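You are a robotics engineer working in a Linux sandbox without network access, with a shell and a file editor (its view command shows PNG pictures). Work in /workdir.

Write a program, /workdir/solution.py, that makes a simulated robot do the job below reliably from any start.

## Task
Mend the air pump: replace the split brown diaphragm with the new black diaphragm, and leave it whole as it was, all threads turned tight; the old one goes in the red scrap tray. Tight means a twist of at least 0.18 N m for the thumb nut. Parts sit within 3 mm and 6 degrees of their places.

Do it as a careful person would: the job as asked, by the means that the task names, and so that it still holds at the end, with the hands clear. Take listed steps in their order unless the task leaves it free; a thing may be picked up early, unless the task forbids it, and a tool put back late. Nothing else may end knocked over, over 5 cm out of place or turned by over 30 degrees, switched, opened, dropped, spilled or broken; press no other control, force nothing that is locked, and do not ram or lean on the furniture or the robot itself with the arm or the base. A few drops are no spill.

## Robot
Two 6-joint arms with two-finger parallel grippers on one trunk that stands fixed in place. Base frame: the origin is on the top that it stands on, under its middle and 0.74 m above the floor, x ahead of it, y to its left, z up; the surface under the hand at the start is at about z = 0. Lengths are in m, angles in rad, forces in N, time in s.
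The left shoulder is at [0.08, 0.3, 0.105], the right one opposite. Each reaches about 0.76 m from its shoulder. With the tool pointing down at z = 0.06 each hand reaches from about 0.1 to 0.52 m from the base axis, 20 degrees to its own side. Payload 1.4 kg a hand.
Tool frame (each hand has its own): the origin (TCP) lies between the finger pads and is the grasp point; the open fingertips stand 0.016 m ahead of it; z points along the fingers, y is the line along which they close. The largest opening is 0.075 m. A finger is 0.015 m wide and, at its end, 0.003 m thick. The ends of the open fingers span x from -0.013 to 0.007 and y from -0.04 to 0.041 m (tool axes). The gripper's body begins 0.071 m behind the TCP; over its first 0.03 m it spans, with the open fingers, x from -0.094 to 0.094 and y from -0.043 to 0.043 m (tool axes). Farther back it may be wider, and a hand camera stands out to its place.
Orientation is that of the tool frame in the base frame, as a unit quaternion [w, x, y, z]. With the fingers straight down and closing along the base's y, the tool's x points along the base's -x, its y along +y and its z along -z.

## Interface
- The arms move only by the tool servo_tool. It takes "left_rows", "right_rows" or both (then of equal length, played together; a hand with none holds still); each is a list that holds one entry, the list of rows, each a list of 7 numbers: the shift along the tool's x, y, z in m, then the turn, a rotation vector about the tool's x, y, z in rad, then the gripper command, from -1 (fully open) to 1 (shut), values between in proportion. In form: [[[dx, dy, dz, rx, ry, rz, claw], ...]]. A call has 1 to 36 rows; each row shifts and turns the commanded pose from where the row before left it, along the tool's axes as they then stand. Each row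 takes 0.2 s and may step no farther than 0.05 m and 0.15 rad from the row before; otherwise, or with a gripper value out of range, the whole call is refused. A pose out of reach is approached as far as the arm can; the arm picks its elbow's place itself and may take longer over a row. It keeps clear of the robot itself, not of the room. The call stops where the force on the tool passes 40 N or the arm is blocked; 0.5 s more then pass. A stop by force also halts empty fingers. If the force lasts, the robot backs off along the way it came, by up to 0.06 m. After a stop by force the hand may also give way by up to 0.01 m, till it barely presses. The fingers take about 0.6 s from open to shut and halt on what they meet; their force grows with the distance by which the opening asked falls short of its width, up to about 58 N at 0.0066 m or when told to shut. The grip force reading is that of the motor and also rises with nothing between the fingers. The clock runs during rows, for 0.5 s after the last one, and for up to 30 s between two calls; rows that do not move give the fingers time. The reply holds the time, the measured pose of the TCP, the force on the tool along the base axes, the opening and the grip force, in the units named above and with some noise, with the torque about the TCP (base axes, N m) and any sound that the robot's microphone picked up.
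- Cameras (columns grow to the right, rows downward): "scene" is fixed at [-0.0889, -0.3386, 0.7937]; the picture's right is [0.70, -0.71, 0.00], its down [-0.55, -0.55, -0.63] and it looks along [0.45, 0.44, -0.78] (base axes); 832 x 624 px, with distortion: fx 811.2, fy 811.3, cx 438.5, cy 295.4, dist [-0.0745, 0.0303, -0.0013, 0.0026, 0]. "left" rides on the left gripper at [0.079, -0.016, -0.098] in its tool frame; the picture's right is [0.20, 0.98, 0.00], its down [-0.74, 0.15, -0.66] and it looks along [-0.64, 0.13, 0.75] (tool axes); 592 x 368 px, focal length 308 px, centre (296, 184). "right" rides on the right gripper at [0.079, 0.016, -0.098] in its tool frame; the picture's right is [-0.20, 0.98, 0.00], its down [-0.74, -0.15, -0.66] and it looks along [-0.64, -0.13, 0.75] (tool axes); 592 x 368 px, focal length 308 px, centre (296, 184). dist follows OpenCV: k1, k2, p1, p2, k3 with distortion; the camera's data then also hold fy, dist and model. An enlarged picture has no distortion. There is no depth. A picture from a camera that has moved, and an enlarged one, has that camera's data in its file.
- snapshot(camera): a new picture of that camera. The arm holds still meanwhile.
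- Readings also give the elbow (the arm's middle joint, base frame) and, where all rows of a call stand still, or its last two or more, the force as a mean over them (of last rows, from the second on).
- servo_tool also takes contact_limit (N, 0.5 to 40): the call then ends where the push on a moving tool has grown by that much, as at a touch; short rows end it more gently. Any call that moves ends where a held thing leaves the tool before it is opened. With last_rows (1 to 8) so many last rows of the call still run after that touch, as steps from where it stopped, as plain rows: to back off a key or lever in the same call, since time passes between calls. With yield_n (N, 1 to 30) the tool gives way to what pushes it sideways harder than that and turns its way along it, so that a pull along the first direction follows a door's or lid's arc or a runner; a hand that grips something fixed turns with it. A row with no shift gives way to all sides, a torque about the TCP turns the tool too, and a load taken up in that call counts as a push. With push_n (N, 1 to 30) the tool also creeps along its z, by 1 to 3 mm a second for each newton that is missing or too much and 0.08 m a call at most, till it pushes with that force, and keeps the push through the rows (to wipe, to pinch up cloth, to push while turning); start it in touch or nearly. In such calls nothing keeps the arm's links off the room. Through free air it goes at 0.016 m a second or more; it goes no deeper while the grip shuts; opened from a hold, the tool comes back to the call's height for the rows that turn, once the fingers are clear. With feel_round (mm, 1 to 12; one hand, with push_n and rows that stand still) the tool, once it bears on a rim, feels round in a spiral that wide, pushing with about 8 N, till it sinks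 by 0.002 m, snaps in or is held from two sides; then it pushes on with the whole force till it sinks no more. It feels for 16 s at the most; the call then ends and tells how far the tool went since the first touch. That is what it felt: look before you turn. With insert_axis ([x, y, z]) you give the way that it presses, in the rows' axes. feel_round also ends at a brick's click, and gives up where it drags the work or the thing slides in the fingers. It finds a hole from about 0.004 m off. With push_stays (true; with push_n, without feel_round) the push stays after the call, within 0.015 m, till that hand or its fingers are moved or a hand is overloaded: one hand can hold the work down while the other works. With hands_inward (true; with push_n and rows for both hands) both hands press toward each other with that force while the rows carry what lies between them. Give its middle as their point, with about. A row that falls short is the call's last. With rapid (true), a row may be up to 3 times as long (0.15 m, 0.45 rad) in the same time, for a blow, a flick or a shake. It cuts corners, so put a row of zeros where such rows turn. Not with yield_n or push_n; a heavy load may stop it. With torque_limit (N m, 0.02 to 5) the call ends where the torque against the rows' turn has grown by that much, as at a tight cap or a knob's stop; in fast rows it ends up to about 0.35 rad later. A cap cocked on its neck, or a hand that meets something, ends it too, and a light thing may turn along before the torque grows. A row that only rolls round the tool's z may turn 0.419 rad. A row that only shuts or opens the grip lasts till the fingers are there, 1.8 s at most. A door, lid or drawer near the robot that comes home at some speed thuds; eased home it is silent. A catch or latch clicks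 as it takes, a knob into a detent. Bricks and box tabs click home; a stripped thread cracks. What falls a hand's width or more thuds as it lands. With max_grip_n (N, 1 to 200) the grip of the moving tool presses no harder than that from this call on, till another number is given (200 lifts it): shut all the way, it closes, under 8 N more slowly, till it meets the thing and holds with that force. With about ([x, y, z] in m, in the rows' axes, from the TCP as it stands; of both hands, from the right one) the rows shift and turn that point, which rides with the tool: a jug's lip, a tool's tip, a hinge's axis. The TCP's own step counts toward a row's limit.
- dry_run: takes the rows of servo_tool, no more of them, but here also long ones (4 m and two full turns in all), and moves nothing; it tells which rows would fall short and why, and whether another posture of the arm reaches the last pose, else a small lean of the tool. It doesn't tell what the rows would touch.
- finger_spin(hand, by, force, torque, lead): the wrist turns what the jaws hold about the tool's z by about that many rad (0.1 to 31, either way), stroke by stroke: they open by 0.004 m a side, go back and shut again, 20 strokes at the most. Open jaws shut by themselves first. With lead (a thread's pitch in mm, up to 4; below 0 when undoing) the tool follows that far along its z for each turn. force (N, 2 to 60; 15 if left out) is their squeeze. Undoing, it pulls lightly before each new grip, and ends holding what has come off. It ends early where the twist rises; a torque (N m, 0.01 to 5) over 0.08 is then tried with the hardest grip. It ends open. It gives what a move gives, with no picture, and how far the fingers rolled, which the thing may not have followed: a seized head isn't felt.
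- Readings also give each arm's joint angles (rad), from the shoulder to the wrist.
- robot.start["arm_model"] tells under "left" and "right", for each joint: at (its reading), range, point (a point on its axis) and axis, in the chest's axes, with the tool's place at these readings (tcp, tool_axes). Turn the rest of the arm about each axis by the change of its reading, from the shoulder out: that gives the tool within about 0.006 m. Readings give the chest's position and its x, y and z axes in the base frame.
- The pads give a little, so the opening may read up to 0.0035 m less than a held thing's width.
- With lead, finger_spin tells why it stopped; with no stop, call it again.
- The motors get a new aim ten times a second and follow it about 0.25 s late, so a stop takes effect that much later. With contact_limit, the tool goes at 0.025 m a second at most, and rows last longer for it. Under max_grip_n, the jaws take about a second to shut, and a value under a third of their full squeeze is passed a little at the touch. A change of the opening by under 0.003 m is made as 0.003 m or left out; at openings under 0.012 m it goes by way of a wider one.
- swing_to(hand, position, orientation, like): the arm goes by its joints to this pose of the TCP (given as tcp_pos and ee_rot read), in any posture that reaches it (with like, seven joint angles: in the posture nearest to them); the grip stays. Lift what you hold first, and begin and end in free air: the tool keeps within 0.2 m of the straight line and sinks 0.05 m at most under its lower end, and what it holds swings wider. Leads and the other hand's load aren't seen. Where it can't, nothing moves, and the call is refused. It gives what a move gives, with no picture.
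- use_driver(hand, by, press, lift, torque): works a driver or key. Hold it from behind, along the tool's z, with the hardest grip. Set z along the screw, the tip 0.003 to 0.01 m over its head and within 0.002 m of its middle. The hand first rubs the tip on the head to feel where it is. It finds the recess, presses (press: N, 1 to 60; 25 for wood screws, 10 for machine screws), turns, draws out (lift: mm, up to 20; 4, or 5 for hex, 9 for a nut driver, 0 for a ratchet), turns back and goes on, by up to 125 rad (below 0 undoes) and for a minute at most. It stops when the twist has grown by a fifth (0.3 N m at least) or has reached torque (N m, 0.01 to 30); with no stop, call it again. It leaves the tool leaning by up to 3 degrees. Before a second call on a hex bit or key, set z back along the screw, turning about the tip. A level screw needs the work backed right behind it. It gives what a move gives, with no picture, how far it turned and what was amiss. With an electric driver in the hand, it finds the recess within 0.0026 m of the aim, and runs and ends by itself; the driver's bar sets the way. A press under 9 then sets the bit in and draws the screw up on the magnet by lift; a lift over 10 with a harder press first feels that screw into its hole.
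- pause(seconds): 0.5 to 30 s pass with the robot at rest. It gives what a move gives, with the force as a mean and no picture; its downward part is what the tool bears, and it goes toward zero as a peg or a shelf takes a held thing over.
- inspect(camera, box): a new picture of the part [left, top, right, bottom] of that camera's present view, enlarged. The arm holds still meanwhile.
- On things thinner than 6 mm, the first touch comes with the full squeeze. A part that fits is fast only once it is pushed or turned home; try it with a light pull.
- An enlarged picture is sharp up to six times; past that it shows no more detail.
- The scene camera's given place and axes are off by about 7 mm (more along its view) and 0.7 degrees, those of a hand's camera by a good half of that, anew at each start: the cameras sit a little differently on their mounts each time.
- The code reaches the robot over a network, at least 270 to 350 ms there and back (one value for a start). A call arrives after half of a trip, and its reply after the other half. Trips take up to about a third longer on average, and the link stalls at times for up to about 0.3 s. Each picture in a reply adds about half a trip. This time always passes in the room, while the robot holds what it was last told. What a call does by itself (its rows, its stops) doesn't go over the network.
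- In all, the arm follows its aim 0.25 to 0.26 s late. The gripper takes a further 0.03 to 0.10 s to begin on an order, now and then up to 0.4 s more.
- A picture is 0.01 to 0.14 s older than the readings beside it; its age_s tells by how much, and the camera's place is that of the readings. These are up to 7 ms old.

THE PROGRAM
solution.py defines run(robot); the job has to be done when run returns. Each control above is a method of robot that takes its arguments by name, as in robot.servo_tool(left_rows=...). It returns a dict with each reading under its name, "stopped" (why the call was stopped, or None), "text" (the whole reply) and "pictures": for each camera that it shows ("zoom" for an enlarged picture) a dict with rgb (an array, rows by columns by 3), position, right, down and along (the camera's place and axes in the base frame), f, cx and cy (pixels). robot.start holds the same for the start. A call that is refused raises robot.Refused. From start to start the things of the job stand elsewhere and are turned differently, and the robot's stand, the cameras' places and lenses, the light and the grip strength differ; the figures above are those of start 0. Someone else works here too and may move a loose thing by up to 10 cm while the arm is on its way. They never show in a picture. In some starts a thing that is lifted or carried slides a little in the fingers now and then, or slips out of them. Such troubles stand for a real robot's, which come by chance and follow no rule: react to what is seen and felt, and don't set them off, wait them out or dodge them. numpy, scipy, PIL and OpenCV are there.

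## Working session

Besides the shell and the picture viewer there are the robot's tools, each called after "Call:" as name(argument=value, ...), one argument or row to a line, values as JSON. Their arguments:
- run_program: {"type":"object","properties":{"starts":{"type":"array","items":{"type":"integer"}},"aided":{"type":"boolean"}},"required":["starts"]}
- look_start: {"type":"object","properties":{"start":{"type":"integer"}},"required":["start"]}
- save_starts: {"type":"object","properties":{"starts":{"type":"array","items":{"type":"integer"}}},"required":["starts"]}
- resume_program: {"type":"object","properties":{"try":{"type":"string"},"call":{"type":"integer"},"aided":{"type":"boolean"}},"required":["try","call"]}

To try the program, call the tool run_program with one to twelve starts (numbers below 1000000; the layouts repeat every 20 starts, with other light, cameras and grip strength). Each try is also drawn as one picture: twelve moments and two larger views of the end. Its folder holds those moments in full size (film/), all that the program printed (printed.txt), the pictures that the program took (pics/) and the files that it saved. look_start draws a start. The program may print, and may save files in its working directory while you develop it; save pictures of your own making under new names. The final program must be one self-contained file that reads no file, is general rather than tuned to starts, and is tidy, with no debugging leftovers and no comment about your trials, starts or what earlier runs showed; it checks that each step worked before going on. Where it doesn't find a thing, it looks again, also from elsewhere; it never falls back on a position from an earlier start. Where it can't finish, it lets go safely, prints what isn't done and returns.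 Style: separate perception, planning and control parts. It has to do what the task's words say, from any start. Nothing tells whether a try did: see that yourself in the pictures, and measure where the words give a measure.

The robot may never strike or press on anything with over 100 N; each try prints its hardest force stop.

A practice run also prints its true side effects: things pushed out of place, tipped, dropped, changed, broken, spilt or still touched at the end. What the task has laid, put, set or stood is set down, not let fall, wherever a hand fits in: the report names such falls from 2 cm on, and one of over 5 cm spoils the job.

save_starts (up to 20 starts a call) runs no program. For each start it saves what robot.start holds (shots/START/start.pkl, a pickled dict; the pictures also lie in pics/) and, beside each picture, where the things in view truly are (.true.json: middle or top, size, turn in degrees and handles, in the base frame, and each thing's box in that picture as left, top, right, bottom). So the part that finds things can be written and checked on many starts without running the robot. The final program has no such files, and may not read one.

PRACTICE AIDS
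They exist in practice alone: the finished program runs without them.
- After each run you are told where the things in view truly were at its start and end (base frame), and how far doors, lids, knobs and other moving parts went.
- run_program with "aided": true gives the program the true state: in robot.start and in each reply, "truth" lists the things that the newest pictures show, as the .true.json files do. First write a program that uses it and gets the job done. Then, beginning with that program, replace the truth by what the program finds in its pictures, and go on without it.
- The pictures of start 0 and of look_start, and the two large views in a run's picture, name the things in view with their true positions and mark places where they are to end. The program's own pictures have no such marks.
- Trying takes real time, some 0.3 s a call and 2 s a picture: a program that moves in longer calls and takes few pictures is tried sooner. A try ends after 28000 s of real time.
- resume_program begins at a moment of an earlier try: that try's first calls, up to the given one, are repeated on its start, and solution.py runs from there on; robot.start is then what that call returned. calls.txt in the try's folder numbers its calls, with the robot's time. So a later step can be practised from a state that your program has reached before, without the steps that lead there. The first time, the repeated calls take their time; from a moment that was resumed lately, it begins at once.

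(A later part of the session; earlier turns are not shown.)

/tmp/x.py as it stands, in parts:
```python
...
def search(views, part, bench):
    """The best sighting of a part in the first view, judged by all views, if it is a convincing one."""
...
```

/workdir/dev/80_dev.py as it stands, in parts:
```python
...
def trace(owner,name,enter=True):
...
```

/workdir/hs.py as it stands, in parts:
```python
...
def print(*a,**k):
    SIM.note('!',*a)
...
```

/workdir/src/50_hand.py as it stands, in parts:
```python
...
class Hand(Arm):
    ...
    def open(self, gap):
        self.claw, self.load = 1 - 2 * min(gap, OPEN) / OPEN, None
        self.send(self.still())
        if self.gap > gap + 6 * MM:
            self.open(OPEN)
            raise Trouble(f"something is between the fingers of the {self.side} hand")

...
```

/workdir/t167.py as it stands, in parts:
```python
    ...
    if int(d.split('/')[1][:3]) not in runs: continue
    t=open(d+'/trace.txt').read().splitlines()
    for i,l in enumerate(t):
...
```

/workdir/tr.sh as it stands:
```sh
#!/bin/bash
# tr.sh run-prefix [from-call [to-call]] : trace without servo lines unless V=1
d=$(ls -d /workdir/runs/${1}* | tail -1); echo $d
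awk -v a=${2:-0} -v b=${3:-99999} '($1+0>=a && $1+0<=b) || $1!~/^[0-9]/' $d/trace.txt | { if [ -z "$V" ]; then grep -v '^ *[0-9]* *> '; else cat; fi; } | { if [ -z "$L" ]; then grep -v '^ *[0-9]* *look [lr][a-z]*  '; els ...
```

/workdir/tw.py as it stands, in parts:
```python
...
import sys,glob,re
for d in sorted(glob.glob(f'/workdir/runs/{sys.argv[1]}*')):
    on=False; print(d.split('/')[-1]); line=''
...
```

```bash
cd /workdir && V=1 L=1 W=150 ./tr.sh 076_start159 1134 1262 | grep -v 'leads\|confirm\|seated' | cut -c1-140 | head -135
```

```text
/workdir/runs/076_start159
1134 > r 3r [247.5 -136.6 118.7] F [2.4 3. 1.3] Mz -0.06 gap 40.8 
1134 === STEP 17 make sure that the thumb nut 1 is tight | real 2544s cpu 168s sim 1926s
1134 plan_strokes thumb nut 1 right -> strokes right c0.0 -89..111 lean0 
1134 approach right thumb nut 1 (362.0,-247.3,86.5) y165.7 t180.0
1135 > r 36r [371.4 -240.3 143.1] F [-2.5 -0.3 -1.3] Mz 0.03 gap 40.8 
1136 > r 2r [371.6 -240.2 143.2] F [-2.2 0.2 -0.7] Mz 0.06 gap 40.8 
1137 look right [363.4 -244.8 137.7] [-13.9 0.2 0.3] innov [1.8 1.3 0.5 -0.2 -0.1 0.2]
1138 > r 3r [370.3 -241.5 112.9] F [3.3 1.7 1.7] Mz 0.04 gap 40.8 
1139 look right [362. -246.3 106.8] [-14.5 0.3 -0.2] innov [-0.1 1.3 -0.3 -0.1 0.3 0.]
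1140 > r 2r [371.8 -240.9 95.2] F [3.9 0.8 1.1] Mz 0.03 gap 40.8 
1141 > r 1r [370.7 -241.1 91.5] F [-1. -0.6 0.6] Mz -0.03 gap 40.8 
1142 look right [362.2 -246.1 86.] [-14.5 0.3 -0.2] innov [0.1 1. 0.7 -0. 0. 0.]
1143 look right [362.3 -246.1 86.] [-14.5 0.3 -0.2] innov [0.3 2. -0.2 -0.1 -0. 0.2]
1144 > r 8r rapid=True [369.1 -231.9 98.8] F [2.6 0.7 0.7] Mz -0.05 gap 40.8 
1145 > r 1r [368.8 -231.5 101.5] F [-1. -0.8 -0.6] Mz -0.01 gap 40.8 
1146 look right [364.2 -245.3 86.2] [111. 0. -0.1] innov [2. 1.1 0. -0.2 0.1 0.1]
1147 > r 1r [368.4 -232.7 101.5] F [1.1 -0.2 0.1] Mz -0.03 gap 40.8 
1148 > r 1r max_grip_n=58 [367. -233.2 101.2] F [0.3 0.4 0.1] Mz -0.07 gap 24.6 
1148 twist right [362. -247. 67.] 18 0.300000
1149 > r 10r [363.7 -229.6 96.2] F [0.1 0.8 14.4] Mz -0.05 gap 24.6 
1150 > r 5r [364.1 -229.9 94.3] F [0.1 -0.4 13.1] Mz 0.02 gap 24.4 
1151 > r 4r [364.4 -230.3 93.7] F [-0.7 -0.7 13.4] Mz 0.15 gap 24.2 
1152 > r 4r [364.5 -230.8 93.3] F [0.7 -0.1 12.8] Mz 0.26 gap 24.2 
1153 > r 4r [364.3 -230. 92.6] F [-1.2 -1.6 11.9] Mz 0.26 gap 24.4 
1154 > r 4r [364.2 -230. 92.3] F [-0.4 -1.2 13.] Mz 0.38 gap 24.4 
1155 > r 4r [363.6 -229.2 91.6] F [-1.2 0.2 13.1] Mz 0.3 gap 24.4 
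1156 > r 4r [363.3 -228.2 91.5] F [-1. 0.1 13.3] Mz 0.26 gap 24.4 
1157 > r 4r [362.8 -227.2 91.] F [-1.9 0. 13.] Mz 0.3 gap 24.4 
1158 > r 8r [365.4 -228.1 95.] F [-1.5 1.2 1.7] Mz 0.02 gap 24.4 
1158 = -> 0.3 
1159 > r 1r [364.7 -227.9 94.7] F [-0.6 -0.2 0.] Mz -0.03 gap 41.6 
1160 look right [359.4 -241.5 84.2] [86.3 -0.6 1.3] innov [0.9 0.7 0.7 -0.1 -0.1 0.1]
1161 > r 2r rapid=True [364.9 -231.5 98.1] F [2.2 0.1 1.3] Mz -0.06 gap 41.6 
1162 > r 1r [365.2 -231.6 98.6] F [2.5 -0.1 0.6] Mz -0.04 gap 41.6 
1163 > r 1r [366.7 -231.6 100.] F [-3.8 -2.3 -1.5] Mz 0.08 gap 41.6 
1164 look right [362.1 -245.5 85.1] [110.8 -0.4 -0.2] innov [0.8 0.3 -0.1 0.1 0.1 -0.1]
1164 !!! Trouble: the pump has moved.
1164 === STEP 18 find the pump | real 2616s cpu 172s sim 1974s
1164 make_safe 
1165 > r 3r [366.4 -232. 124.3] F [-0.2 -0.7 -2.] Mz 0.02 gap 41.6 
1166 > r 29r [293.2 -177.1 131.9] F [0.6 -0.5 0.6] Mz 0.04 gap 41.6 
1167 look right [285.1 -192.3 123.7] [-29.8 -0.5 0.4] innov [1.3 1.4 0. -0.2 -0.2 0.1]
1167 examine pump [301. -185. 9.]
1168 > r 2r [283.2 -149.1 130.1] F [0.8 0.3 -1.] Mz -0.02 gap 41.6 
1169 look right [276.3 -169.4 121.7] [-30.3 -0.2 -0.] innov [0.3 0.5 0.2 -0.1 0. -0.1]
1171 > r 15r [280.9 -177. 126.] F [-0.3 -0.9 -0.5] Mz -0.05 gap 41.6 
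1172 look right [275.9 -199.6 120.6] [29.6 0.5 -0.1] innov [1.5 0.7 0.2 -0. -0.2 -0.1]
1173 search pump -> L0.87 S0.86 n440 v0.91 (312.9,-196.1,9.0) y135.2 t0.0 [1.3s]
1173 === STEP 19 screw on and tighten the thumb nut 1 | real 2639s cpu 178s sim 1994s
1173 plan_strokes thumb nut 1 right -> strokes right c0.0 -88..112 lean0 
1173 approach right thumb nut 1 (359.4,-242.7,86.6) y166.7 t180.0
1174 > r 12r [369.6 -233.1 142.6] F [-1.6 -0.2 0.1] Mz -0.01 gap 41.6 
1175 look right [361.3 -239.1 136.3] [-12.3 -0.5 0.3] innov [1.1 1.1 0.2 -0.2 -0. 0.1]
1176 > r 3r [369. -235.7 115.2] F [2. 0.9 2.3] Mz 0.04 gap 41.6 
1177 look right [360.6 -240.9 109.4] [-13.5 0.4 -0.1] innov [-0.3 1.1 -0. -0.1 0.2 0.1]
1178 > r 2r [367.7 -237.2 92.9] F [-0.4 0.3 0.8] Mz 0.01 gap 41.6 
1179 look right [359.4 -242.4 87.3] [-13.7 0.3 -0.1] innov [0.2 0.8 0.2 -0. 0.1 0.1]
1180 look right [359.4 -242.5 87.2] [-13.7 0.3 -0.1] innov [0.1 0.8 0. -0.1 0.1 0.1]
1181 > r 8r rapid=True [366.1 -229.6 100.1] F [4.2 2. 1.4] Mz -0.05 gap 41.6 
1182 > r 1r [365.7 -227.8 100.] F [1.1 0.3 0.5] Mz 0.02 gap 41.6 
1183 look right [361.3 -242.9 85.2] [111.7 0.4 0.5] innov [2. 0.6 0.1 -0.1 0.1 0.1]
1184 > r 1r [365.7 -225.8 102.2] F [3.2 0.4 1.3] Mz 0.03 gap 41.6 
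1185 > r 1r [366.1 -227.2 102.7] F [0.9 0.6 0.] Mz 0.0 gap 41.6 
1186 > r 1r max_grip_n=30 [365. -226.8 103.2] F [1.4 1.4 1.2] Mz -0.02 gap 24.8 
1187 > r 12r rapid=True torque_limit=0.15 [365. -227.9 102.5] F [2.2 1.8 0.3] Mz -0.24 gap 25.0 stopped in row 2 (right hand): the torque gr
1188 > r 1r [365.4 -227.8 102.5] F [0.4 1.2 0.1] Mz -0.06 gap 41.0 
1189 look right [360.6 -241.5 87.7] [107.1 -0. -0.4] innov [0.2 2. 0.1 -0.2 0. 0.1]
1190 > r 1r rapid=True [365.4 -228.2 103.6] F [3.7 2.1 2.5] Mz -0.07 gap 41.0 
1191 > r 1r [364.8 -227. 101.7] F [-1.6 -1.2 0.6] Mz 0.04 gap 41.0 
1192 look right [360.2 -241.3 87.] [111.9 -0.3 -0.1] innov [0.4 0.2 0.5 -0. 0.1 -0.1]
1193 > r 1r [364.3 -228.5 100.9] F [-1.2 -0.7 -1.] Mz 0.05 gap 41.0 
1194 > r 1r [365.9 -228.5 101.9] F [0.7 0.9 1.1] Mz 0.01 gap 41.0 
1195 > r 1r max_grip_n=58 [365.4 -229. 101.5] F [-0.4 0.2 0.3] Mz 0.02 gap 24.6 
1195 twist right [361. -243. 67.] 18 0.300000
1196 > r 10r [362.1 -225.6 96.2] F [0.2 0.9 15.5] Mz 0.03 gap 24.6 
1197 > r 5r [362.2 -225.7 94.7] F [0.4 -0.6 14.2] Mz 0.29 gap 24.8 
1198 > r 4r [362.4 -225.9 94.2] F [-0.2 -1.4 13.7] Mz 0.18 gap 24.8 
1199 > r 4r [362.3 -226.3 92.9] F [-1.2 -0.8 14.3] Mz 0.13 gap 24.8 
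1200 > r 4r [362.3 -226.5 92.3] F [-0.3 1. 13.9] Mz 0.1 gap 24.6 
1201 > r 4r [362.4 -225.6 91.8] F [-1.2 -0.3 12.5] Mz 0.05 gap 24.4 
1202 > r 8r [365.1 -227.6 95.7] F [-1.7 -0.9 1.4] Mz 0.01 gap 24.4 
1202 = -> 0.13 
1203 > r 1r [364.3 -226.9 95.1] F [-1.2 0.1 1.2] Mz 0.03 gap 41.4 
1204 look right [359.3 -241.2 84.3] [93.9 0. 1.3] innov [0.5 0.2 0.9 -0.1 -0. -0.]
1205 > r 2r rapid=True [366.2 -229.3 97.6] F [-3.3 -1.3 -1.5] Mz -0.07 gap 41.4 
1206 > r 1r [364.8 -227. 98.7] F [1.3 1.4 0.2] Mz -0.01 gap 41.4 
1207 > r 1r [364.2 -227. 100.1] F [2.3 1.1 0.8] Mz 0.02 gap 41.4 
1208 > r 1r [364.6 -227.6 99.8] F [2.6 1.2 1.3] Mz 0.05 gap 41.4 
1209 > r 1r [365.9 -226.4 102.7] F [-3.1 -1.8 -1.7] Mz 0.05 gap 41.4 
1210 look right [362. -241.1 87.9] [111.8 -0.2 -0.2] innov [1. 0.1 -0.3 0.1 0. -0.1]
1211 > r 1r [365.8 -227.6 102.] F [4.1 1.2 1.5] Mz 0.02 gap 41.4 
1212 > r 1r max_grip_n=30 [364.8 -228.4 101.6] F [0. 0.1 0.] Mz 0.07 gap 24.8 
1213 > r 12r rapid=True torque_limit=0.15 [364.9 -228.7 100.7] F [1. 0.4 1.6] Mz -0.21 gap 25.0 stopped in row 2 (right hand): the torque gr
1214 > r 1r [364.5 -228.9 100.6] F [0.4 0.1 0.2] Mz -0.05 gap 41.0 
1215 look right [359.8 -242.8 86.9] [104.2 -0.3 0.1] innov [0.5 0.4 0.1 0. 0. -0.1]
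1216 > r 1r rapid=True [364.6 -228.3 100.7] F [5.1 0.8 1.] Mz 0.07 gap 41.0 
1217 > r 1r [364.5 -228.8 100.5] F [0.5 -1.6 0.] Mz 0.01 gap 41.0 
1218 look right [360.3 -243.7 85.6] [111.7 -0.2 0.3] innov [0.8 -0.2 -0.1 -0.1 0.1 -0.2]
1219 > r 1r [366. -227.5 102.4] F [-3.5 -4.1 -2.9] Mz 0.03 gap 41.0 
1220 > r 1r max_grip_n=58 [364.9 -227.7 102.7] F [0.4 0.7 1.] Mz 0.03 gap 24.6 
1220 twist right [360. -243. 67.] 20 0.300000
1221 > r 11r [361.3 -224.9 97.3] F [2.2 0.1 16.3] Mz -0.04 gap 24.6 
1222 > r 5r [362.2 -226. 95.2] F [-1.2 0. 16.3] Mz 0.14 gap 24.8 
1223 > r 4r [361.9 -225.5 94.7] F [1.2 -0.4 14.9] Mz 0.19 gap 24.8 
1224 > r 4r [362. -225.5 93.5] F [0.3 -0.8 15.5] Mz 0.11 gap 24.8 
1225 > r 4r [362. -225.4 92.6] F [0.6 -0.4 15.7] Mz 0.08 gap 24.6 
1226 > r 4r [361.8 -224.9 91.8] F [0.6 -0.5 14.6] Mz 0.03 gap 24.4 
1227 > r 9r [364.4 -226.7 96.5] F [-0.5 0.2 2.3] Mz -0.03 gap 24.4 
1227 = -> 0.11 
1228 > r 1r [364.2 -225.8 96.2] F [0.1 -0.2 0.9] Mz -0.06 gap 41.4 
1229 look right [359.8 -241.7 84.7] [93.9 0.3 0.6] innov [0.9 -0.3 1. -0.2 0. -0.]
1230 > r 2r rapid=True [365.5 -228.8 98.6] F [2.3 0.1 2.7] Mz -0.06 gap 41.4 
1231 > r 1r [364.3 -225.7 98.4] F [-1.2 -1. 0.] Mz -0.03 gap 41.4 
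1232 > r 1r [362.4 -226.7 99.5] F [-1. -0.9 -0.4] Mz -0.02 gap 41.4 
1233 > r 1r [363.9 -225.7 100.9] F [3.3 -1.1 1.1] Mz 0.06 gap 41.4 
1234 look right [359.7 -241.1 86.2] [111.7 -0.5 0.2] innov [0.3 0.7 -0.5 0.1 0.1 -0.1]
1235 > r 1r [364.9 -227. 101.2] F [-0.8 -0.1 0.3] Mz 0.0 gap 41.4 
1236 > r 1r max_grip_n=30 [364. -226.5 101.8] F [1.3 -1. 1.2] Mz 0.08 gap 24.8 
1237 > r 12r rapid=True torque_limit=0.15 [364.5 -227.7 100.7] F [1.8 1.7 1.5] Mz -0.24 gap 25.0 stopped in row 2 (right hand): the torque g
1238 > r 1r [365. -227.9 100.6] F [1.1 1.2 0.1] Mz -0.04 gap 41.0 
1239 look right [360.6 -241.8 86.8] [105.9 -0.2 0.1] innov [0.4 1.6 0.4 -0.1 0.1 0.1]
1240 > r 1r rapid=True [364.5 -227.6 100.3] F [3.2 1.9 0.5] Mz -0.01 gap 41.0 
1241 > r 1r [364.6 -228.6 100.5] F [0.3 0.1 -0.2] Mz -0.04 gap 41.0 
1242 look right [360.1 -242.2 85.6] [111.8 -0.2 0.5] innov [0.3 0.7 -0.2 0. 0.1 -0.]
1243 > r 1r [365.3 -228.4 103.2] F [0.1 0.3 -0.1] Mz 0.01 gap 41.0 
1244 > r 1r max_grip_n=58 [364.6 -229.3 103.2] F [0. -0.4 -0.4] Mz 0.0 gap 24.6 
1244 twist right [361. -243. 67.] 22 0.300000
1245 > r 11r [361. -225.7 97.1] F [0.6 0.3 17.1] Mz -0.05 gap 24.6 
1246 > r 5r [361.2 -225.9 95.5] F [0.7 -0.4 16.8] Mz 0.25 gap 24.8 
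1247 > r 4r [361.2 -225.4 94.8] F [1. -0.4 16.6] Mz 0.17 gap 24.8 
1248 > r 4r [361. -225.8 93.8] F [1.4 0.5 15.9] Mz 0.11 gap 24.8 
1249 > r 4r [361.4 -225.8 92.6] F [0.3 0. 16.4] Mz 0.08 gap 24.6 
1250 > r 4r [361.1 -225.7 91.9] F [2.1 0.2 16.1] Mz -0.02 gap 24.4 
1251 > r 9r [364.4 -228.3 96.9] F [1.2 1.3 1.8] Mz -0.12 gap 24.4 
```

```bash
cd /workdir; L=1 W=170 ./tr.sh 076_start131 575 610 | grep -v 'leads' | cut -c1-150; echo; W=170 ./tr.sh 076_start121 340 385 | grep -v 'leads\|confirm\|seated' | cut -c1-170
```

```text
/workdir/runs/076_start131
 576 look right [341.9 -225. 114.5] [116.3 -0.2 -0.2] innov [1. -0.3 0. 0. -0. -0.1] load [0.3 0.3 29.9]
 577 held thumb nut 1 gap24.6 [1. 0.1 18.1] L0.81 S0.40 n94 [-0.1 0.1 -0.3 0.3] | slip L0.79 S0.20 n46 BAD [-0. 0. -3.7 0.]
 577 confirm pump L0.94 S0.58 n249 v0.48 (313.2,-168.9,9.0) y-62.9 t0.0 d [1. -2.2 0.1]
 577 stud [65.62 0.29 58.] 
 580 look right [343.2 -224.6 105.2] [117.3 -0.1 -0.5] innov [0.9 1.9 0.3 -0. -0.1 0.2] load [-1.3 1. 20.4]
 581 held thumb nut 1 gap24.6 [1. 0.1 18.1] L0.80 S0.40 n98 [0. 0.1 -0.4 0.3] | slip L0.76 S0.17 n41 BAD [-0. 0.2 -3.9 -0.3]
 581 confirm pump L0.95 S0.59 n252 v0.47 (313.0,-168.5,9.0) y-62.9 t0.0 d [-0.2 0.4 0.]
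 581 stud [65.35 0.55 58.] 
 581 = -> (65.4,0.5,58.0) y180.0 t0.0 [2.1s]
 581 feel_height right thumb nut 1 (343.3,-226.4,67.0) y117.1 t0.0
 584 look right [341.4 -227.6 94.5] [116.9 -0.2 -0.6] innov [1.1 0.2 0.2 0. -0.1 0.] load [1.3 -2.2 9.8]
 584 held thumb nut 1 gap24.6 [1. 0.1 18.1] L0.76 S0.69 n39 [-0.1 -0.1 -0.2 0.1] | slip L0.78 S0.76 n43 [-0. -0.1 -0.8 1.4]
 586 look right [341.6 -227.7 94.5] [116.7 0. -0.4] innov [1.1 0.1 0.5 0. -0.2 -0.1] load [0.9 -1.8 9.]
 586 held thumb nut 1 gap24.6 [0.6 -0.1 18.5] L0.78 S0.69 n39 [0. -0. -0.1 0.1] | slip L0.78 S0.69 n39 [0. 0. -0.1 0.1]
 588 look right [342.8 -227.2 94.5] [116.8 0.4 0.2] innov [1. 0. 0.2 -0.1 -0.1 0.] load [1.2 -0.7 9.1]
 588 held thumb nut 1 gap24.6 [0.6 -0.1 18.5] L0.75 S0.68 n38 [-0. 0.2 -0.1 0.1] | slip L0.75 S0.72 n40 [0. 0.2 -0.1 0.2]
 590 look right [345.5 -226. 94.6] [117. 0.4 -0.4] innov [0.9 0.1 -0.1 -0. -0. -0.1] load [1.4 2.2 9.1]
 590 held thumb nut 1 gap24.6 [0.6 -0.1 18.5] L0.77 S0.74 n43 [-0. 0. -0.1 0.2] | slip L0.77 S0.78 n45 [0. 0.1 -0.2 0.5]
 592 look right [345.5 -225.9 94.6] [117. 0.4 -0.6] innov [1.2 0.7 -0.2 -0.1 -0.1 0.2] load [1.4 2.5 9.2]
 592 held thumb nut 1 gap24.6 [0.6 -0.1 18.5] L0.77 S0.73 n42 [-0. 0.1 -0.2 0.3] | slip L0.78 S0.72 n41 [-0. 0.1 -0.3 0.8]
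 594 look right [344.3 -224.2 94.6] [116.9 -0.5 -0.7] innov [0.9 0.4 0.1 0.1 -0.1 0.] load [-1. 2.1 9.2]
 594 held thumb nut 1 gap24.6 [0.6 -0.1 18.5] L0.78 S0.70 n40 [-0.1 -0. -0.3 0.5] | slip L0.77 S0.72 n41 [-0. 0. -0.4 1.]
 596 look right [344.4 -224.6 94.6] [117. -0.6 -0.4] innov [0.4 0.6 -0. 0.1 -0.1 0.1] load [-0.6 2.1 9.4]
 596 held thumb nut 1 gap24.6 [0.6 -0.1 18.5] L0.79 S0.69 n39 [-0.2 -0. -0.6 0.5] | slip L0.78 S0.74 n42 [-0. -0. -0.7 1.2]
 598 look right [344.5 -224.7 94.6] [117. -0.5 -0.8] innov [0.5 0.4 0.1 -0. -0.1 -0.] load [-0.6 2.3 9.6]
 598 held thumb nut 1 gap24.6 [0.6 -0.1 18.5] L0.79 S0.65 n37 [-0. 0.1 -0.1 0.2] | slip L0.80 S0.65 n37 [-0. -0. -0.9 0.7]
 600 look right [344.8 -224.8 94.5] [116.8 -0.5 -0.5] innov [0.8 0.1 -0.2 0. -0. 0.] load [-0.3 2.3 9.1]
 600 held thumb nut 1 gap24.6 [0.6 -0.1 18.5] L0.78 S0.65 n37 [-0. 0.1 -0.1 0.3] | slip L0.81 S0.66 n37 [-0.1 0. -0.9 0.6]
 602 look right [344.1 -225.8 94.6] [116.8 -0.1 -1.1] innov [0.9 -0.2 0.1 -0.1 -0. -0.1] load [0.4 1.3 9.2]
 602 held thumb nut 1 gap24.6 [0.6 -0.1 18.5] L0.77 S0.74 n42 [-0. 0. -0.3 0.5] | slip L0.77 S0.83 n47 [-0. 0. -0.5 1.4]
 604 look right [343.1 -226.3 94.5] [117. -0.3 0.3] innov [0.4 0.4 -0.1 -0.1 0.1 0.1] load [0.4 -0.1 9.2]
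 604 held thumb nut 1 gap24.6 [0.6 -0.1 18.5] L0.78 S0.76 n43 [-0. 0. -0.4 0.5] | slip L0.78 S0.79 n45 [0. 0. -0.5 1.1]
 606 !!! Trouble: the thumb nut 1 does not go onto its pins.
 606 === STEP 16 screw on and tighten the thumb nut 1 | real 1388s cpu 160s sim 1228s
 606 make_safe 
 607 start_nut thumb nut 1
 607 fetch thumb nut 1
 607 reach_for right -> reach c0.0 (343.3,-226.4,67.0) y-2.9 t0.0 tool[-3.1 -0.5 -0.3] 
 607 engage right thumb nut 1 reach c0.0 (343.3,-226.4,67.0) y-2.9 t0.0 tool[-3.1 -0.5 -0.3]
 607 line_up right thumb nut 1 reach c0.0 (343.3,-226.4,67.0) y-2.9 t0.0 tool[-3.1 -0.5 -0.3]
 610 look right [345. -224.6 115.1] [-2.7 -0.9 -0.3] innov [0.9 1.2 0. -0. 0.1 0.1] load [-0.9 1.9 30.]

/workdir/runs/076_start121
 341 === STEP 9 put the old diaphragm in the scrap tray | real 816s cpu 78s sim 693s
 341 pull_off 
 345 fits_both hold right [12. -13. 22.] [-65.3 -18.2 64.6] transfer left c1.6 reach c0.0 (283.4,83.5,31.0) y-89.0 t0.0 tool[-89. -30. -0.] -> True 
 345 hold_down hold right [12. -13. 22.] [-65.3 -18.2 64.6]
 355 approach left old diaphragm (283.2,90.4,48.9) y91.0 t150.0
 370 !!! Trouble: there is no clear way for the right hand.
 370 === STEP 10 put the old diaphragm in the scrap tray | real 918s cpu 95s sim 772s
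 370 make_safe 
 371 fetch old diaphragm
 371 reach_for left -> reach c1.5 (238.7,-77.0,16.0) y-12.2 t0.0 tool[-12.4 -30. -0.5] 
 371 set_down left reach c1.5 (238.7,-77.0,16.0) y-12.2 t0.0 tool[-12.4 -30. -0.5] 0.03
 374 held old diaphragm gap26.9 [2.9 0. 18.5] L0.89 S0.48 n43 [-0.1 -0.1 -0.6 -0.4] | slip L0.89 S0.54 n48 [-0. -0.1 -0.6 -0.7]
 381 === STEP 11 fit the new diaphragm | real 942s cpu 96s sim 795s
 381 fetch new diaphragm
 382 plan new diaphragm -> transfer left c0.0 reach c0.0 (208.5,231.8,9.0) y-30.0 t0.0 tool[-30. 0. -0.] 
 382 pick new diaphragm transfer left c0.0 reach c0.0 (208.5,231.8,9.0) y-30.0 t0.0 tool[-30. 0. -0.]
 382 approach left new diaphragm (208.5,231.8,27.0) y150.0 t180.0
```

```bash
cd /workdir && W=170 ./tr.sh 076_start152 590 700 | grep -v 'leads\|confirm' | cut -c1-170; echo; for s in 121:632 123:625 125:997 152:294 152:867; do a=${s%:*}; b=${s#*:}; W=170 ./tr.sh 076_start$a $((b-3)) $b | grep -v leads | cut -c1-150 | tail -6; done
```

```text
/workdir/runs/076_start152
 590 let_go right new diaphragm
 595 seated new diaphragm L0.99 S0.62 n316 [0.2 -0.1 -0.7 0.8 2.9 -0.]
 595 === STEP 17 fit the lever | real 1405s cpu 188s sim 1212s
 595 fetch lever
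 596 plan lever -> transfer right c0.4 reach c0.3 (449.6,-390.1,9.0) y-118.0 t0.0 tool[-118. 0. -0.] 
 596 pick lever transfer right c0.4 reach c0.3 (449.6,-390.1,9.0) y-118.0 t0.0 tool[-118. 0. -0.]
 596 approach right lever (442.5,-403.4,27.0) y62.0 t180.0
 610 held lever gap17.8 [14.2 0. 17.] L0.45 S0.82 n118 [0.6 -0.3 2.2 -0.] | slip L0.50 S0.83 n119 [2. -0.1 0.5 2.2]
 610 reach_for right -> reach c0.1 (350.0,-272.7,47.0) y-42.7 t0.0 tool[-43.2 -0. 0.2] 
 610 engage right lever reach c0.1 (350.0,-272.7,47.0) y-42.7 t0.0 tool[-43.2 -0. 0.2]
 610 line_up right lever reach c0.1 (350.0,-272.7,47.0) y-42.7 t0.0 tool[-43.2 -0. 0.2]
 614 held lever gap17.4 [14.2 0. 17.] L0.42 S0.74 n234 [0.9 -0.3 2.2 0.4] | slip L0.44 S0.75 n237 [2.6 -0. -0.1 2.8]
 618 held lever gap17.4 [14.2 0. 17.] L0.42 S0.56 n179 [0.7 0.1 2.3 -0.4] | slip L0.41 S0.63 n199 [2.2 0.3 0.5 -0.1]
 618 = -> (-3.0,0.0,38.0) y0.0 t0.0 [1.5s]
 622 = -> (349.4,-272.0,47.0) y-42.4 t0.0 [2.0s]
 623 let_go right lever
 628 seated lever L0.85 S0.82 n357 [-0.6 0.1 4.3 -0.3 14. -0.6]
 628 !!! Trouble: the lever does not sit in its place.
 628 === STEP 18 fit the lever | real 1453s cpu 194s sim 1258s
 628 make_safe 
 629 fetch lever
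 629 park lever
 630 plan lever -> transfer right c3.3 reach c1.1 (349.4,-271.9,51.3) y-43.4 t14.0 tool[-43.3 2. -0.4] [1.0s]
 630 pick lever transfer right c3.3 reach c1.1 (349.4,-271.9,51.3) y-43.4 t14.0 tool[-43.3 2. -0.4]
 630 approach right lever (361.1,-282.8,66.3) y136.7 t178.0
 632 seated lever L0.82 S0.75 n113 [-0.2 0.1 1.3 0. 11. -0.6]
 634 seated lever L0.98 S0.64 n131 [-0.3 0.1 3.7 0. 11. -0.6]
 637 seated lever L0.98 S0.56 n124 [-0. 0.2 -0.3 -0.3 -0.8 -0.2]
 642 held lever gap17.8 [13.1 0.2 14.9] L0.35 S0.24 n40 BAD [0.2 -1.1 0.6 0.2] | slip L0.43 S0.28 n48 BAD [-0.6 -0.3 -1.6 8.3]
 642 reach_for right -> reach c2.2 (450.6,-389.5,9.0) y-118.2 t0.0 tool[-117.6 -11.5 -0.6] [1.4s]
 642 set_down right reach c2.2 (450.6,-389.5,9.0) y-118.2 t0.0 tool[-117.6 -11.5 -0.6] 0.025
 644 held lever gap17.4 [13.1 0.2 14.9] L0.29 S0.30 n51 BAD [-0.6 -0.7 -0.7 1.7] | slip L0.61 S0.50 n89 [3.3 -0.2 -7.6 9.7]
 644 !!! Trouble: the lever has shifted in the fingers.
 644 === STEP 19 fit the lever | real 1483s cpu 200s sim 1286s
 644 make_safe 
 645 fetch lever
 645 reach_for right -> reach c1.7 (349.8,-272.2,47.0) y-42.6 t0.0 tool[-42.9 -21.2 -0.3] 
 645 engage right lever reach c1.7 (349.8,-272.2,47.0) y-42.6 t0.0 tool[-42.9 -21.2 -0.3]
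 645 line_up right lever reach c1.7 (349.8,-272.2,47.0) y-42.6 t0.0 tool[-42.9 -21.2 -0.3]
 649 held lever gap17.4 [18.8 -0.3 4.8] L0.18 S0.53 n191 BAD [0.2 0.6 0.3 0.2] | slip L0.18 S0.75 n262 [-3.2 0.3 2.2 2.6]
 652 held lever gap17.4 [15.8 0. 6.2] L0.16 S0.75 n296 [-0.1 0.1 -0.1 -0.1] | slip L0.15 S0.74 n293 [-0.2 0.1 -0.2 -0.3]
 652 = -> (-3.0,0.0,38.0) y0.0 t0.0 [1.5s]
 656 = -> (349.9,-272.7,47.0) y-42.4 t0.0 [2.0s]
 657 let_go right lever
 662 seated lever L0.52 S0.73 n352 [-0.2 -0. -0. -0.1 4.2 0.5]
 662 === STEP 20 fit the cover | real 1514s cpu 203s sim 1312s
 662 fetch cover
 663 plan cover -> transfer right c1.0 reach c0.1 (443.5,-149.5,9.0) y91.9 t0.0 tool[-88.1 0. 0.] 
 663 pick cover transfer right c1.0 reach c0.1 (443.5,-149.5,9.0) y91.9 t0.0 tool[-88.1 0. 0.]
 663 approach right cover (443.5,-149.5,36.0) y91.9 t180.0
 677 held cover gap55.9 [-0.8 0.2 26.2] L0.90 S0.94 n151 [-0.3 0. 0.4 0.7] | slip L0.89 S0.95 n153 [-1.4 -0.1 1. 0.8]
 677 reach_for right -> reach c0.9 (351.8,-274.6,31.0) y137.5 t0.0 tool[-42.4 -0.2 -0.5] 
 677 engage right cover reach c0.9 (351.8,-274.6,31.0) y137.5 t0.0 tool[-42.4 -0.2 -0.5]
 677 line_up right cover reach c0.9 (351.8,-274.6,31.0) y137.5 t0.0 tool[-42.4 -0.2 -0.5]
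 684 held cover gap55.9 [-0.8 0.2 26.2] L0.68 S0.85 n275 [-0.4 0.3 0.5 0.3] | slip L0.70 S0.86 n280 [-0.9 0.2 1. 0.3]
 687 held cover gap55.9 [-0.8 0.2 26.2] L0.67 S0.92 n293 [-0.1 0.2 0.1 0.4] | slip L0.70 S0.93 n304 [-1.3 0.1 0.7 0.6]
 687 = -> (0.0,0.0,22.0) y180.0 t0.0 [1.7s]
 691 = -> (352.0,-274.6,31.0) y137.5 t0.0 [2.2s]
 692 let_go right cover
 697 seated cover L0.83 S0.95 n284 [-0.2 0. 0.2 0. 0. -0.]
 697 === STEP 21 screw on and tighten the thumb nut 1 | real 1569s cpu 208s sim 1363s
 697 start_nut thumb nut 1
 697 fetch thumb nut 1
 698 plan thumb nut 1 -> transfer right c0.9 reach c0.0 (275.6,-126.1,9.0) y151.8 t0.0 tool[151.8 0. -0.] 
 698 pick thumb nut 1 transfer right c0.9 reach c0.0 (275.6,-126.1,9.0) y151.8 t0.0 tool[151.8 0. -0.]
 698 approach right thumb nut 1 (275.6,-126.1,28.5) y-28.2 t180.0

/workdir/runs/076_start121
 630 confirm thumb nut 2 L0.87 S0.71 n49 v1.00 (341.5,292.2,9.0) y-90.2 t0.0 d [-0.2 0.2 0.]
 632 confirm thumb nut 2 L0.00 S0.05 n4 v1.00 BAD (341.9,292.0,9.0) y-90.2 t0.0 d [0.4 -0.2 -0.]
 632 !!! Trouble: the thumb nut 2 is not to be seen where it was.
 632 === STEP 16 find the thumb nut 2 | real 1376s cpu 134s sim 1225s
 632 make_safe 
 623 pick thumb nut 2 transfer left c0.0 reach c0.0 (338.5,221.4,9.0) y-90.0 t0.0 tool[-90. 0. -0.]
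 623 approach left thumb nut 2 (338.5,221.4,28.5) y90.0 t180.0
 625 confirm thumb nut 2 L0.00 S0.02 n1 v1.00 BAD (338.8,221.0,9.0) y-90.0 t0.0 d [0.3 -0.4 0.]
 625 !!! Trouble: the thumb nut 2 is not to be seen where it was.
 625 === STEP 15 find the thumb nut 2 | real 1365s cpu 128s sim 1192s
 625 make_safe 
 995 plan_strokes thumb nut 1 left -> strokes left c3.5 -93..37 lean17 
 995 approach left thumb nut 1 (399.3,70.6,84.7) y135.9 t163.0
 997 confirm pump L0.37 S0.90 n44 v0.08 BAD (347.0,106.1,9.0) y-35.5 t0.0 d [0.5 -0.4 -0.3]
 997 !!! Trouble: the pump is not to be seen where it was.
 997 === STEP 17 find the pump | real 2157s cpu 172s sim 1795s
 997 make_safe 
/workdir/runs/076_start152
 294 confirm pump L0.61 S0.21 n56 v0.33 BAD (363.3,-261.2,9.0) y122.4 t0.0 d [-3.9 4. 0.8]
 294 !!! Trouble: the pump is not to be seen where it was.
 294 === STEP 8 find the pump | real 774s cpu 115s sim 652s
 294 make_safe 
/workdir/runs/076_start152
 867 held thumb nut 2 gap25.2 [-0.5 -0. 18.6] L0.88 S0.47 n114 [-0. -0.2 0.7 1.3] | slip L0.87 S0.46 n111 [-0. -0.2 0.9 0.6]
 867 confirm pump L0.43 S0.03 n13 v0.13 BAD (349.6,-276.0,9.0) y-44.6 t0.0 d [-0.1 0.3 -0.9]
 867 !!! Trouble: the pump is not to be seen where it was.
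 867 === STEP 23 find the pump | real 1909s cpu 228s sim 1645s
 867 make_safe 
```

```bash
cd /workdir && cat > py.py <<'EOF'
# py.py RUN : pump yaw (mod 180, relative to first) and shift at each step's start
import sys,glob,re,numpy as np
for d in sorted(glob.glob(f'/workdir/runs/{sys.argv[1]}*')):
    y0=None; out=[]; last=0; y=None; mx=0
    for l in open(d+'/trace.txt'):
        m=re.search(r'(?:confirm|search) pump .*?\((\S+),(\S+),\S+\) y(\S+)',l)
        if m and 'BAD' not in l:
            if y0 is None: y0=float(m[3])
            y=(float(m[3])-y0+90)%180-90; mx=max(mx,abs(y))
            if len(sys.argv)>2 and abs(y-last)>2: out.append(f'@{l.split()[0]}:{y:.0f}'); last=y
        if '=== STEP' in l and y is not None and len(sys.argv)==2 and abs(y-last)>5: out.append(f'{name}:{y:.0f}'); last=y
        if '=== STEP' in l: name=' '.join(l.split('|')[0].split()[3:]).replace('the ','')[:22]
    if mx>7: print(d.split('/')[-1],f'max {mx:.0f} end {y:.0f}',out)
EOF
for r in 055 056 060 061 072 076; do python3 py.py $r; done; python3 py.py 076_start152 v
```

```text
056_start65 max 14 end -14 ['14 screw on and tighte:-6', '15 screw on and tighte:-13']
060_start91 max 13 end -13 ['22 screw on and tighte:-12']
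061_start100 max 12 end 11 ['7 take off thumb nut 1:11']
072_start136 max 9 end -9 ['23 fit cover:-8']
076_start152 max 16 end 5 ['8 find pump:15', '23 find pump:6']
076_start159 max 22 end -22 ['17 make sure that thum:-11', '19 screw on and tighte:-20']
076_start152 max 16 end 5 ['@305:15', '@875:6']
```

```bash
cd /workdir && V=1 W=170 ./tr.sh 076_start152 150 306 | grep -v 'leads' | awk '/> [lr] /{ if ($0 !~ /stopped|heard|max_grip/) next } {print}' | cut -c1-165 | awk 'NR<=45 || NR>=100' | head -110
```

```text
/workdir/runs/076_start152
 150 confirm pump L0.89 S0.85 n443 v0.57 (367.6,-265.0,9.0) y121.3 t0.0 d [-0. -0. -0.]
 150 seated thumb nut 1 L0.95 S0.64 n106 [0.1 -0. 4.7 0.1 -0. -0.]
 152 > r 1r max_grip_n=30 [387.5 -332.8 90.5] F [-4.8 0.7 0.1] Mz -0.07 gap 25.2 
 159 confirm pump L0.89 S0.85 n439 v0.56 (367.5,-265.0,9.0) y121.2 t0.0 d [-0.1 -0. -0.1]
 159 seated thumb nut 1 L0.95 S0.64 n106 [0.2 0.2 5.4 -0.2 0.1 0.]
 161 > r 1r max_grip_n=30 [386.9 -334.1 92.5] F [-1. 0.2 -1.2] Mz 0.0 gap 24.4 
 162 lift_nut right thumb nut 1
 164 held thumb nut 1 gap24.4 [0.8 -0. 19.7] L0.81 S0.59 n31 [0. -0.1 0.2 0.2] | slip L0.82 S0.72 n38 [-0. -0.1 -0.2 1.]
 164 pump_stays_down thumb nut 1 0.009000 -> True 
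 165 = -> True 
 165 park thumb nut 1
 165 reach_for right -> reach c0.3 (278.1,-154.9,9.0) y31.8 t0.0 tool[31.8 -0.4 0.1] 
 165 set_down right reach c0.3 (278.1,-154.9,9.0) y31.8 t0.0 tool[31.8 -0.4 0.1] 0.025
 166 > r 24r [390.1 -332.7 109.6] F [3.5 1.1 0.5] Mz -0.07 gap 0.0 stopped in row 1 (right hand): the held thing left the tool; the commanded pose is now the measure
 166 !!! Trouble: the thumb nut 1 has slipped out of the right hand.
 166 === STEP 6 find the thumb nut 1 | real 430s cpu 47s sim 330s
 166 make_safe 
 168 examine thumb nut 1 [447. -305. 21.]
 175 search thumb nut 1 -> None 
 175 search thumb nut 1 -> None [1.1s]
 175 examine thumb nut 1 [402. -329. 79.]
 181 search thumb nut 1 -> None [1.4s]
 181 search thumb nut 1 -> None [1.9s]
 185 examine thumb nut 1 [428. -335. 22.]
 191 search thumb nut 1 -> None [1.1s]
 191 search thumb nut 1 -> None 
 191 examine thumb nut 1 [395. -326. 79.]
 197 search thumb nut 1 -> None [1.5s]
 197 search thumb nut 1 -> None [1.7s]
 201 examine thumb nut 1 [407. -215. 22.]
 207 search thumb nut 1 -> None 
 207 search thumb nut 1 -> None 
 214 examine thumb nut 1 [511. -397. 21.]
 220 search thumb nut 1 -> None 
 220 search thumb nut 1 -> None 
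 220 examine thumb nut 1 [379. -214. 15.]
 226 search thumb nut 1 -> None 
 226 search thumb nut 1 -> None 
 226 examine thumb nut 1 [440. -296. 22.]
 232 search thumb nut 1 -> None 
 232 search thumb nut 1 -> None 
 232 examine thumb nut 1 [447. -454. 22.]
 239 search thumb nut 1 -> None 
 239 search thumb nut 1 -> None 
```

```bash
cd /workdir && V=1 L=1 W=170 ./tr.sh 076_start152 262 312 | grep -v 'leads' | cut -c1-165 | tail -75
```

```text
/workdir/runs/076_start152
 262 look right [402.4 -325.3 90.3] [-79.2 -0.2 -0.1] innov [-0.8 -1. -0.1 -0.2 -0. -0.]
 263 > r 2r rapid=True [386.2 -334.9 90.3] F [-1. 0.6 -0.2] Mz 0.08 gap 41.1 
 264 > r 1r [387.2 -334. 90.8] F [1.5 0. 1.3] Mz -0.02 gap 41.1 
 265 look right [401.4 -323. 90.5] [-104.9 -0. 0.] innov [-0.5 -0.4 -0.4 0.1 0.1 0.1]
 265 confirm pump L0.88 S0.89 n271 v0.35 (367.4,-265.0,9.0) y121.3 t0.0 d [-0. 0.1 0.1]
 265 seated thumb nut 1 L0.81 S0.70 n120 [-0.1 0.1 4.9 -0.5 -0.5 0.]
 266 > r 1r max_grip_n=58 [387.2 -333.6 90.7] F [0.9 0.2 0.7] Mz 0.01 gap 24.8 
 266 twist right [402. -322. 72.] 14
 267 > r 7r [386.3 -335.2 88.8] F [1.4 0. 12.2] Mz 0.02 gap 24.8 
 268 > r 5r [386.6 -335.3 88.6] F [-1.5 1. 13.2] Mz -0.05 gap 24.8 
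 269 > r 5r [386.9 -335. 88.] F [-0.4 0.2 11.7] Mz -0.23 gap 24.8 
 270 > r 5r [387.5 -335.6 87.5] F [-1.2 0.5 11.8] Mz -0.35 gap 24.4 
 271 > r 5r [387.8 -335.8 87.1] F [-0.3 0.1 11.1] Mz -0.61 gap 24.4 
 272 > r 5r [388.4 -336. 86.] F [-1.6 0.3 11.6] Mz -0.41 gap 24.8 
 273 > r 6r [388.6 -335.8 87.8] F [3.1 -0.5 1.5] Mz 0.05 gap 24.8 
 273 = -> 0.35 
 274 > r 10r rapid=True torque_limit=0.2 [389.4 -336.5 87.7] F [0.6 -0.2 0.2] Mz 0.0 gap 24.4 stopped in row 2 (right hand): the torque grew by the amount asked; the
 275 > r 1r [389.4 -336.3 87.6] F [0. -0.6 0.2] Mz 0.02 gap 41.4 
 276 look right [403.3 -324.4 88.2] [-66.7 0.1 0.5] innov [-0.8 -1.3 0.1 -0.1 -0.1 -0.2]
 277 > r 3r rapid=True [386.8 -333.9 87.5] F [5.5 -1.7 0.5] Mz 0.06 gap 41.4 
 278 > r 1r [385.7 -333.8 91.1] F [-1.9 -0.2 -1.3] Mz 0.06 gap 41.4 
 279 look right [400.1 -323.3 91.2] [-105.4 0.1 -0.2] innov [-0.3 -0.8 0.1 0.2 -0. -0.]
 279 confirm pump L0.90 S0.93 n213 v0.34 (367.2,-265.2,9.0) y121.6 t0.0 d [-0.3 -0.2 0.3]
 279 seated thumb nut 1 L0.87 S0.66 n115 [-0. 0.1 5. -0.3 -0.3 0.]
 280 > r 1r [386.7 -332.3 91.5] F [-0.8 0.7 -0.6] Mz 0.0 gap 41.4 
 281 > r 1r max_grip_n=58 [387.5 -332.5 91.1] F [-4.4 0.8 1.1] Mz -0.08 gap 24.8 
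 281 twist right [402. -321. 72.] 14
 282 > r 7r [386.3 -334. 89.7] F [0. 0. 12.3] Mz -0.02 gap 24.8 
 283 > r 5r [386.5 -334. 89.6] F [-1.5 -0.2 12.6] Mz -0.06 gap 24.8 
 284 > r 5r [386.7 -334.2 89.4] F [-1.2 -0.3 11.4] Mz -0.25 gap 24.4 
 285 > r 5r [387.2 -335. 89.5] F [-1.1 -0.2 12.1] Mz -0.37 gap 24.1 
 286 > r 5r [387.5 -335.9 89.5] F [-2. -0.4 10.9] Mz -0.66 gap 24.4 
 287 > r 5r [388. -336.4 89.2] F [-0.2 0.1 11.8] Mz -0.54 gap 24.8 
 288 > r 6r [387.8 -336.2 90.8] F [-3.8 0.8 -0.5] Mz -0.05 gap 24.8 
 288 = -> 0.37 
 289 > r 10r rapid=True torque_limit=0.2 [388.3 -334.9 91.2] F [3.8 -0.3 1.9] Mz 0.06 gap 24.8 stopped in row 2 (right hand): the torque grew by the amount asked; th
 290 > r 1r [388.8 -334.7 91.2] F [0.9 -0.9 1.1] Mz -0.01 gap 40.7 
 291 look right [402.6 -322.1 91.6] [-67.6 0.8 0.4] innov [-0.8 -0.2 -0.1 -0. 0. 0.]
 292 > r 3r rapid=True [387.7 -334.2 90.2] F [4. -0.2 1.7] Mz 0.04 gap 40.7 
 293 > r 1r [386.2 -334.5 90.7] F [-4.7 0.7 -1.5] Mz 0.04 gap 40.7 
 294 look right [399.9 -323.4 90.8] [-105.2 0.2 -0.] innov [-0.9 -0.5 0.1 0. 0.1 -0.1]
 294 confirm pump L0.61 S0.21 n56 v0.33 BAD (363.3,-261.2,9.0) y122.4 t0.0 d [-3.9 4. 0.8]
 294 !!! Trouble: the pump is not to be seen where it was.
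 294 === STEP 8 find the pump | real 774s cpu 115s sim 652s
 294 make_safe 
 295 > r 3r [387.4 -335.2 111.3] F [-2.8 1. -1.5] Mz -0.01 gap 40.7 
 296 > r 15r [330.9 -259.4 120.1] F [1. 0.8 0.8] Mz -0.02 gap 40.7 
 297 look right [340.8 -249.9 121.3] [-30.1 -0.3 -0.2] innov [-0.7 -0. 0.3 -0.2 0. -0.1]
 298 > r 17r [364.3 -243.8 120.8] F [0.5 0.4 0.1] Mz 0.02 gap 40.7 
 299 look right [374.5 -234.4 121.] [-104.6 -0.2 0.] innov [-0.9 0.2 0.1 -0.1 -0.1 0.1]
 299 examine pump [351. -263. 9.]
 300 > r 17r [314.2 -257.4 120.4] F [-0.3 -0.5 0.7] Mz -0.02 gap 40.7 
 301 look right [324.4 -248.9 121.5] [-30.6 -0.2 -0.] innov [-0.3 -0.3 0.3 -0.1 0. -0.1]
 303 > r 17r [347.4 -241.3 120.4] F [0.5 0.8 -0.5] Mz 0.01 gap 40.7 
 304 look right [357.6 -232.5 120.7] [-104.4 0. 0.2] innov [-0.7 0.5 0.3 -0. -0.1 0.1]
 305 search pump -> None [1.7s]
 305 search pump -> L0.62 S0.87 n425 v0.90 (352.9,-274.4,9.0) y136.6 t0.0 [1.6s]
 305 === STEP 9 take off the thumb nut 1 | real 818s cpu 125s sim 680s
 305 unscrew thumb nut 1
 305 plan_strokes thumb nut 1 right -> strokes right c0.0 -104..96 lean0 [1.1s]
 305 approach right thumb nut 1 (400.8,-319.8,91.5) y125.5 t180.0
 306 > r 16r [387. -332.5 141.4] F [-1.7 0.4 -0.4] Mz -0.02 gap 40.7 
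 307 look right [400.6 -319.4 142.6] [-54.4 0.1 0.1] innov [-0.3 -0.4 0.4 0. -0.1 0.1]
 307 confirm pump L0.92 S0.88 n84 v0.20 (353.2,-275.1,9.0) y136.8 t0.0 d [0.3 -0.7 0.2]
 307 seated thumb nut 1 L0.96 S0.54 n36 [0. 0.1 4.7 -0.1 0.1 -0.]
 308 > r 3r [386. -335.1 112.7] F [2.8 0.4 0.2] Mz -0.03 gap 40.7 
 309 look right [399.5 -321.7 113.4] [-54.4 0.4 -0.2] innov [-0.8 -0. -0.3 -0. 0.1 -0.1]
 309 confirm pump L0.93 S0.91 n104 v0.21 (353.3,-275.2,9.0) y136.9 t0.0 d [0.1 -0.2 0.1]
 309 seated thumb nut 1 L0.95 S0.64 n49 [0. 0.2 4.6 -0.1 -0.1 -0.]
 310 > r 2r [387.7 -334.3 91.2] F [1.2 -0.9 1.5] Mz 0.03 gap 40.7 
 311 look right [401.2 -322. 92.3] [-55. -0.2 0.] innov [-0.8 -1.4 0.3 0. 0. -0.2]
 311 confirm pump L0.89 S0.74 n90 v0.20 (353.2,-275.3,9.0) y136.9 t0.0 d [-0.1 -0.1 -0.]
 311 seated thumb nut 1 L0.92 S0.68 n57 [-0.1 0.1 4.6 -0.1 -0.3 0.]
 312 > r 1r [387.3 -333.1 89.3] F [1.7 0. 0.8] Mz -0.03 gap 40.7 
```

```bash
cd /workdir && V=1 W=170 ./tr.sh 076_start152 312 362 | grep -v 'leads\|confirm' | awk '/> [lr] /{ if ($0 !~ /stopped|heard|max_grip|torque|[45]r/) next } {print}' | cut -c1-145 | head -60;  W=170 ./tr.sh 076_start152 240 262 | grep -v 'leads\|confirm' | cut -c1-150
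```

```text
/workdir/runs/076_start152
 316 seated thumb nut 1 L0.92 S0.68 n114 [0.2 -0. 5. -0.2 -0.1 -0.]
 317 > r 1r max_grip_n=30 [387.3 -331.2 91.9] F [4.9 -1.2 0.7] Mz 0.05 gap 24.8 
 318 > r 12r rapid=True torque_limit=0.2 [389.8 -330.7 89.3] F [5.1 1.5 0.9] Mz -0.04 gap 24.8 
 318 lift_nut right thumb nut 1
 321 held thumb nut 1 gap24.8 [0.2 -0.1 18.9] L0.80 S0.62 n32 [-0.1 -0.1 -0.1 0.1] | slip L0.80 S0.66 n34 [-0. -0.1 -0.2 0.2]
 321 pump_stays_down thumb nut 1 0.009000 -> True 
 322 = -> True 
 322 park thumb nut 1
 322 reach_for right -> reach c0.3 (277.1,-124.9,9.0) y151.8 t0.0 tool[151.8 -0.4 0.3] 
 322 set_down right reach c0.3 (277.1,-124.9,9.0) y151.8 t0.0 tool[151.8 -0.4 0.3] 0.025
 324 held thumb nut 1 gap24.8 [0.2 -0.1 18.9] L0.88 S0.47 n25 [-0.2 -0.1 -1.1 0.1] | slip L0.88 S0.53 n28 [-0. -0.3 -1.2 0.5]
 329 === STEP 10 take off the thumb nut 2 | real 869s cpu 130s sim 722s
 329 unscrew thumb nut 2
 329 plan_strokes thumb nut 2 right -> strokes right c0.0 -85..115 lean0 [1.2s]
 329 approach right thumb nut 2 (305.2,-229.8,86.5) y145.4 t180.0
 331 seated thumb nut 2 L0.98 S0.64 n43 [0.1 -0. -0.2 0.1 -0. -0.]
 333 seated thumb nut 2 L0.99 S0.64 n49 [0. 0.1 -0.3 -0. -0.1 -0.]
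 335 seated thumb nut 2 L0.98 S0.74 n61 [-0. 0.1 -1.1 -0.2 -0.4 -0.]
 340 seated thumb nut 2 L0.95 S0.71 n119 [-0.1 0.1 -0.8 -0.4 -0.7 -0.]
 341 > r 1r max_grip_n=58 [294.6 -237.4 84.9] F [0. 0.4 0.2] Mz -0.02 gap 24.4 
 341 twist right [305. -229. 66.] 14
 343 > r 5r [294.3 -238.2 83.5] F [0.1 -0.2 12.7] Mz -0.16 gap 24.4 
 344 > r 5r [294.7 -238.9 83.3] F [-0.5 0. 12.1] Mz -0.05 gap 24.4 
 345 > r 5r [295.1 -238.4 83.2] F [0.7 -0.1 13.4] Mz -0.03 gap 24.4 
 346 > r 5r [295.6 -238.4 83.1] F [-2.2 -1.1 11.8] Mz -0.04 gap 24.4 
 347 > r 5r [295.9 -238.3 82.9] F [0. -0.9 12.5] Mz -0.03 gap 24.4 
 348 > r 5r [295.9 -237.3 84.] F [1.9 0.8 3.1] Mz -0.01 gap 24.4 
 348 = -> 0.04 
 349 > r 10r rapid=True torque_limit=0.2 [295.3 -231.6 82.6] F [1. 1.4 1.] Mz -0.08 gap 24.4 
 354 seated thumb nut 2 L0.95 S0.62 n104 [-0.3 -0.1 -0.1 0. -0.5 0.]
 357 > r 1r max_grip_n=30 [294.6 -236.6 87.1] F [-3. 0.4 -0.7] Mz -0.08 gap 25.2 
 358 > r 12r rapid=True torque_limit=0.2 [296. -234.1 84.8] F [-3.1 1.1 -0.4] Mz -0.14 gap 25.2 
/workdir/runs/076_start152
 245 search thumb nut 1 -> L0.92 S0.48 n214 v0.83 (401.8,-321.8,72.6) y-26.9 t0.3 [2.1s]
 245 === STEP 7 take off the thumb nut 1 | real 682s cpu 109s sim 577s
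 245 unscrew thumb nut 1
 245 plan_strokes thumb nut 1 right -> strokes right c0.0 -105..95 lean0 [1.1s]
 245 approach right thumb nut 1 (401.8,-321.8,92.1) y75.2 t180.0
 248 seated thumb nut 1 L0.96 S0.66 n43 [0.1 0.2 5.7 -0.1 0.1 -0.]
 250 seated thumb nut 1 L0.94 S0.70 n55 [0.1 0.2 5.7 -0.3 0.1 -0.]
 252 seated thumb nut 1 L0.92 S0.75 n63 [0. 0.1 5. -0.2 -0.3 0.]
 257 seated thumb nut 1 L0.91 S0.73 n124 [0.1 0.1 5.2 -0.7 -0.5 0.]
```

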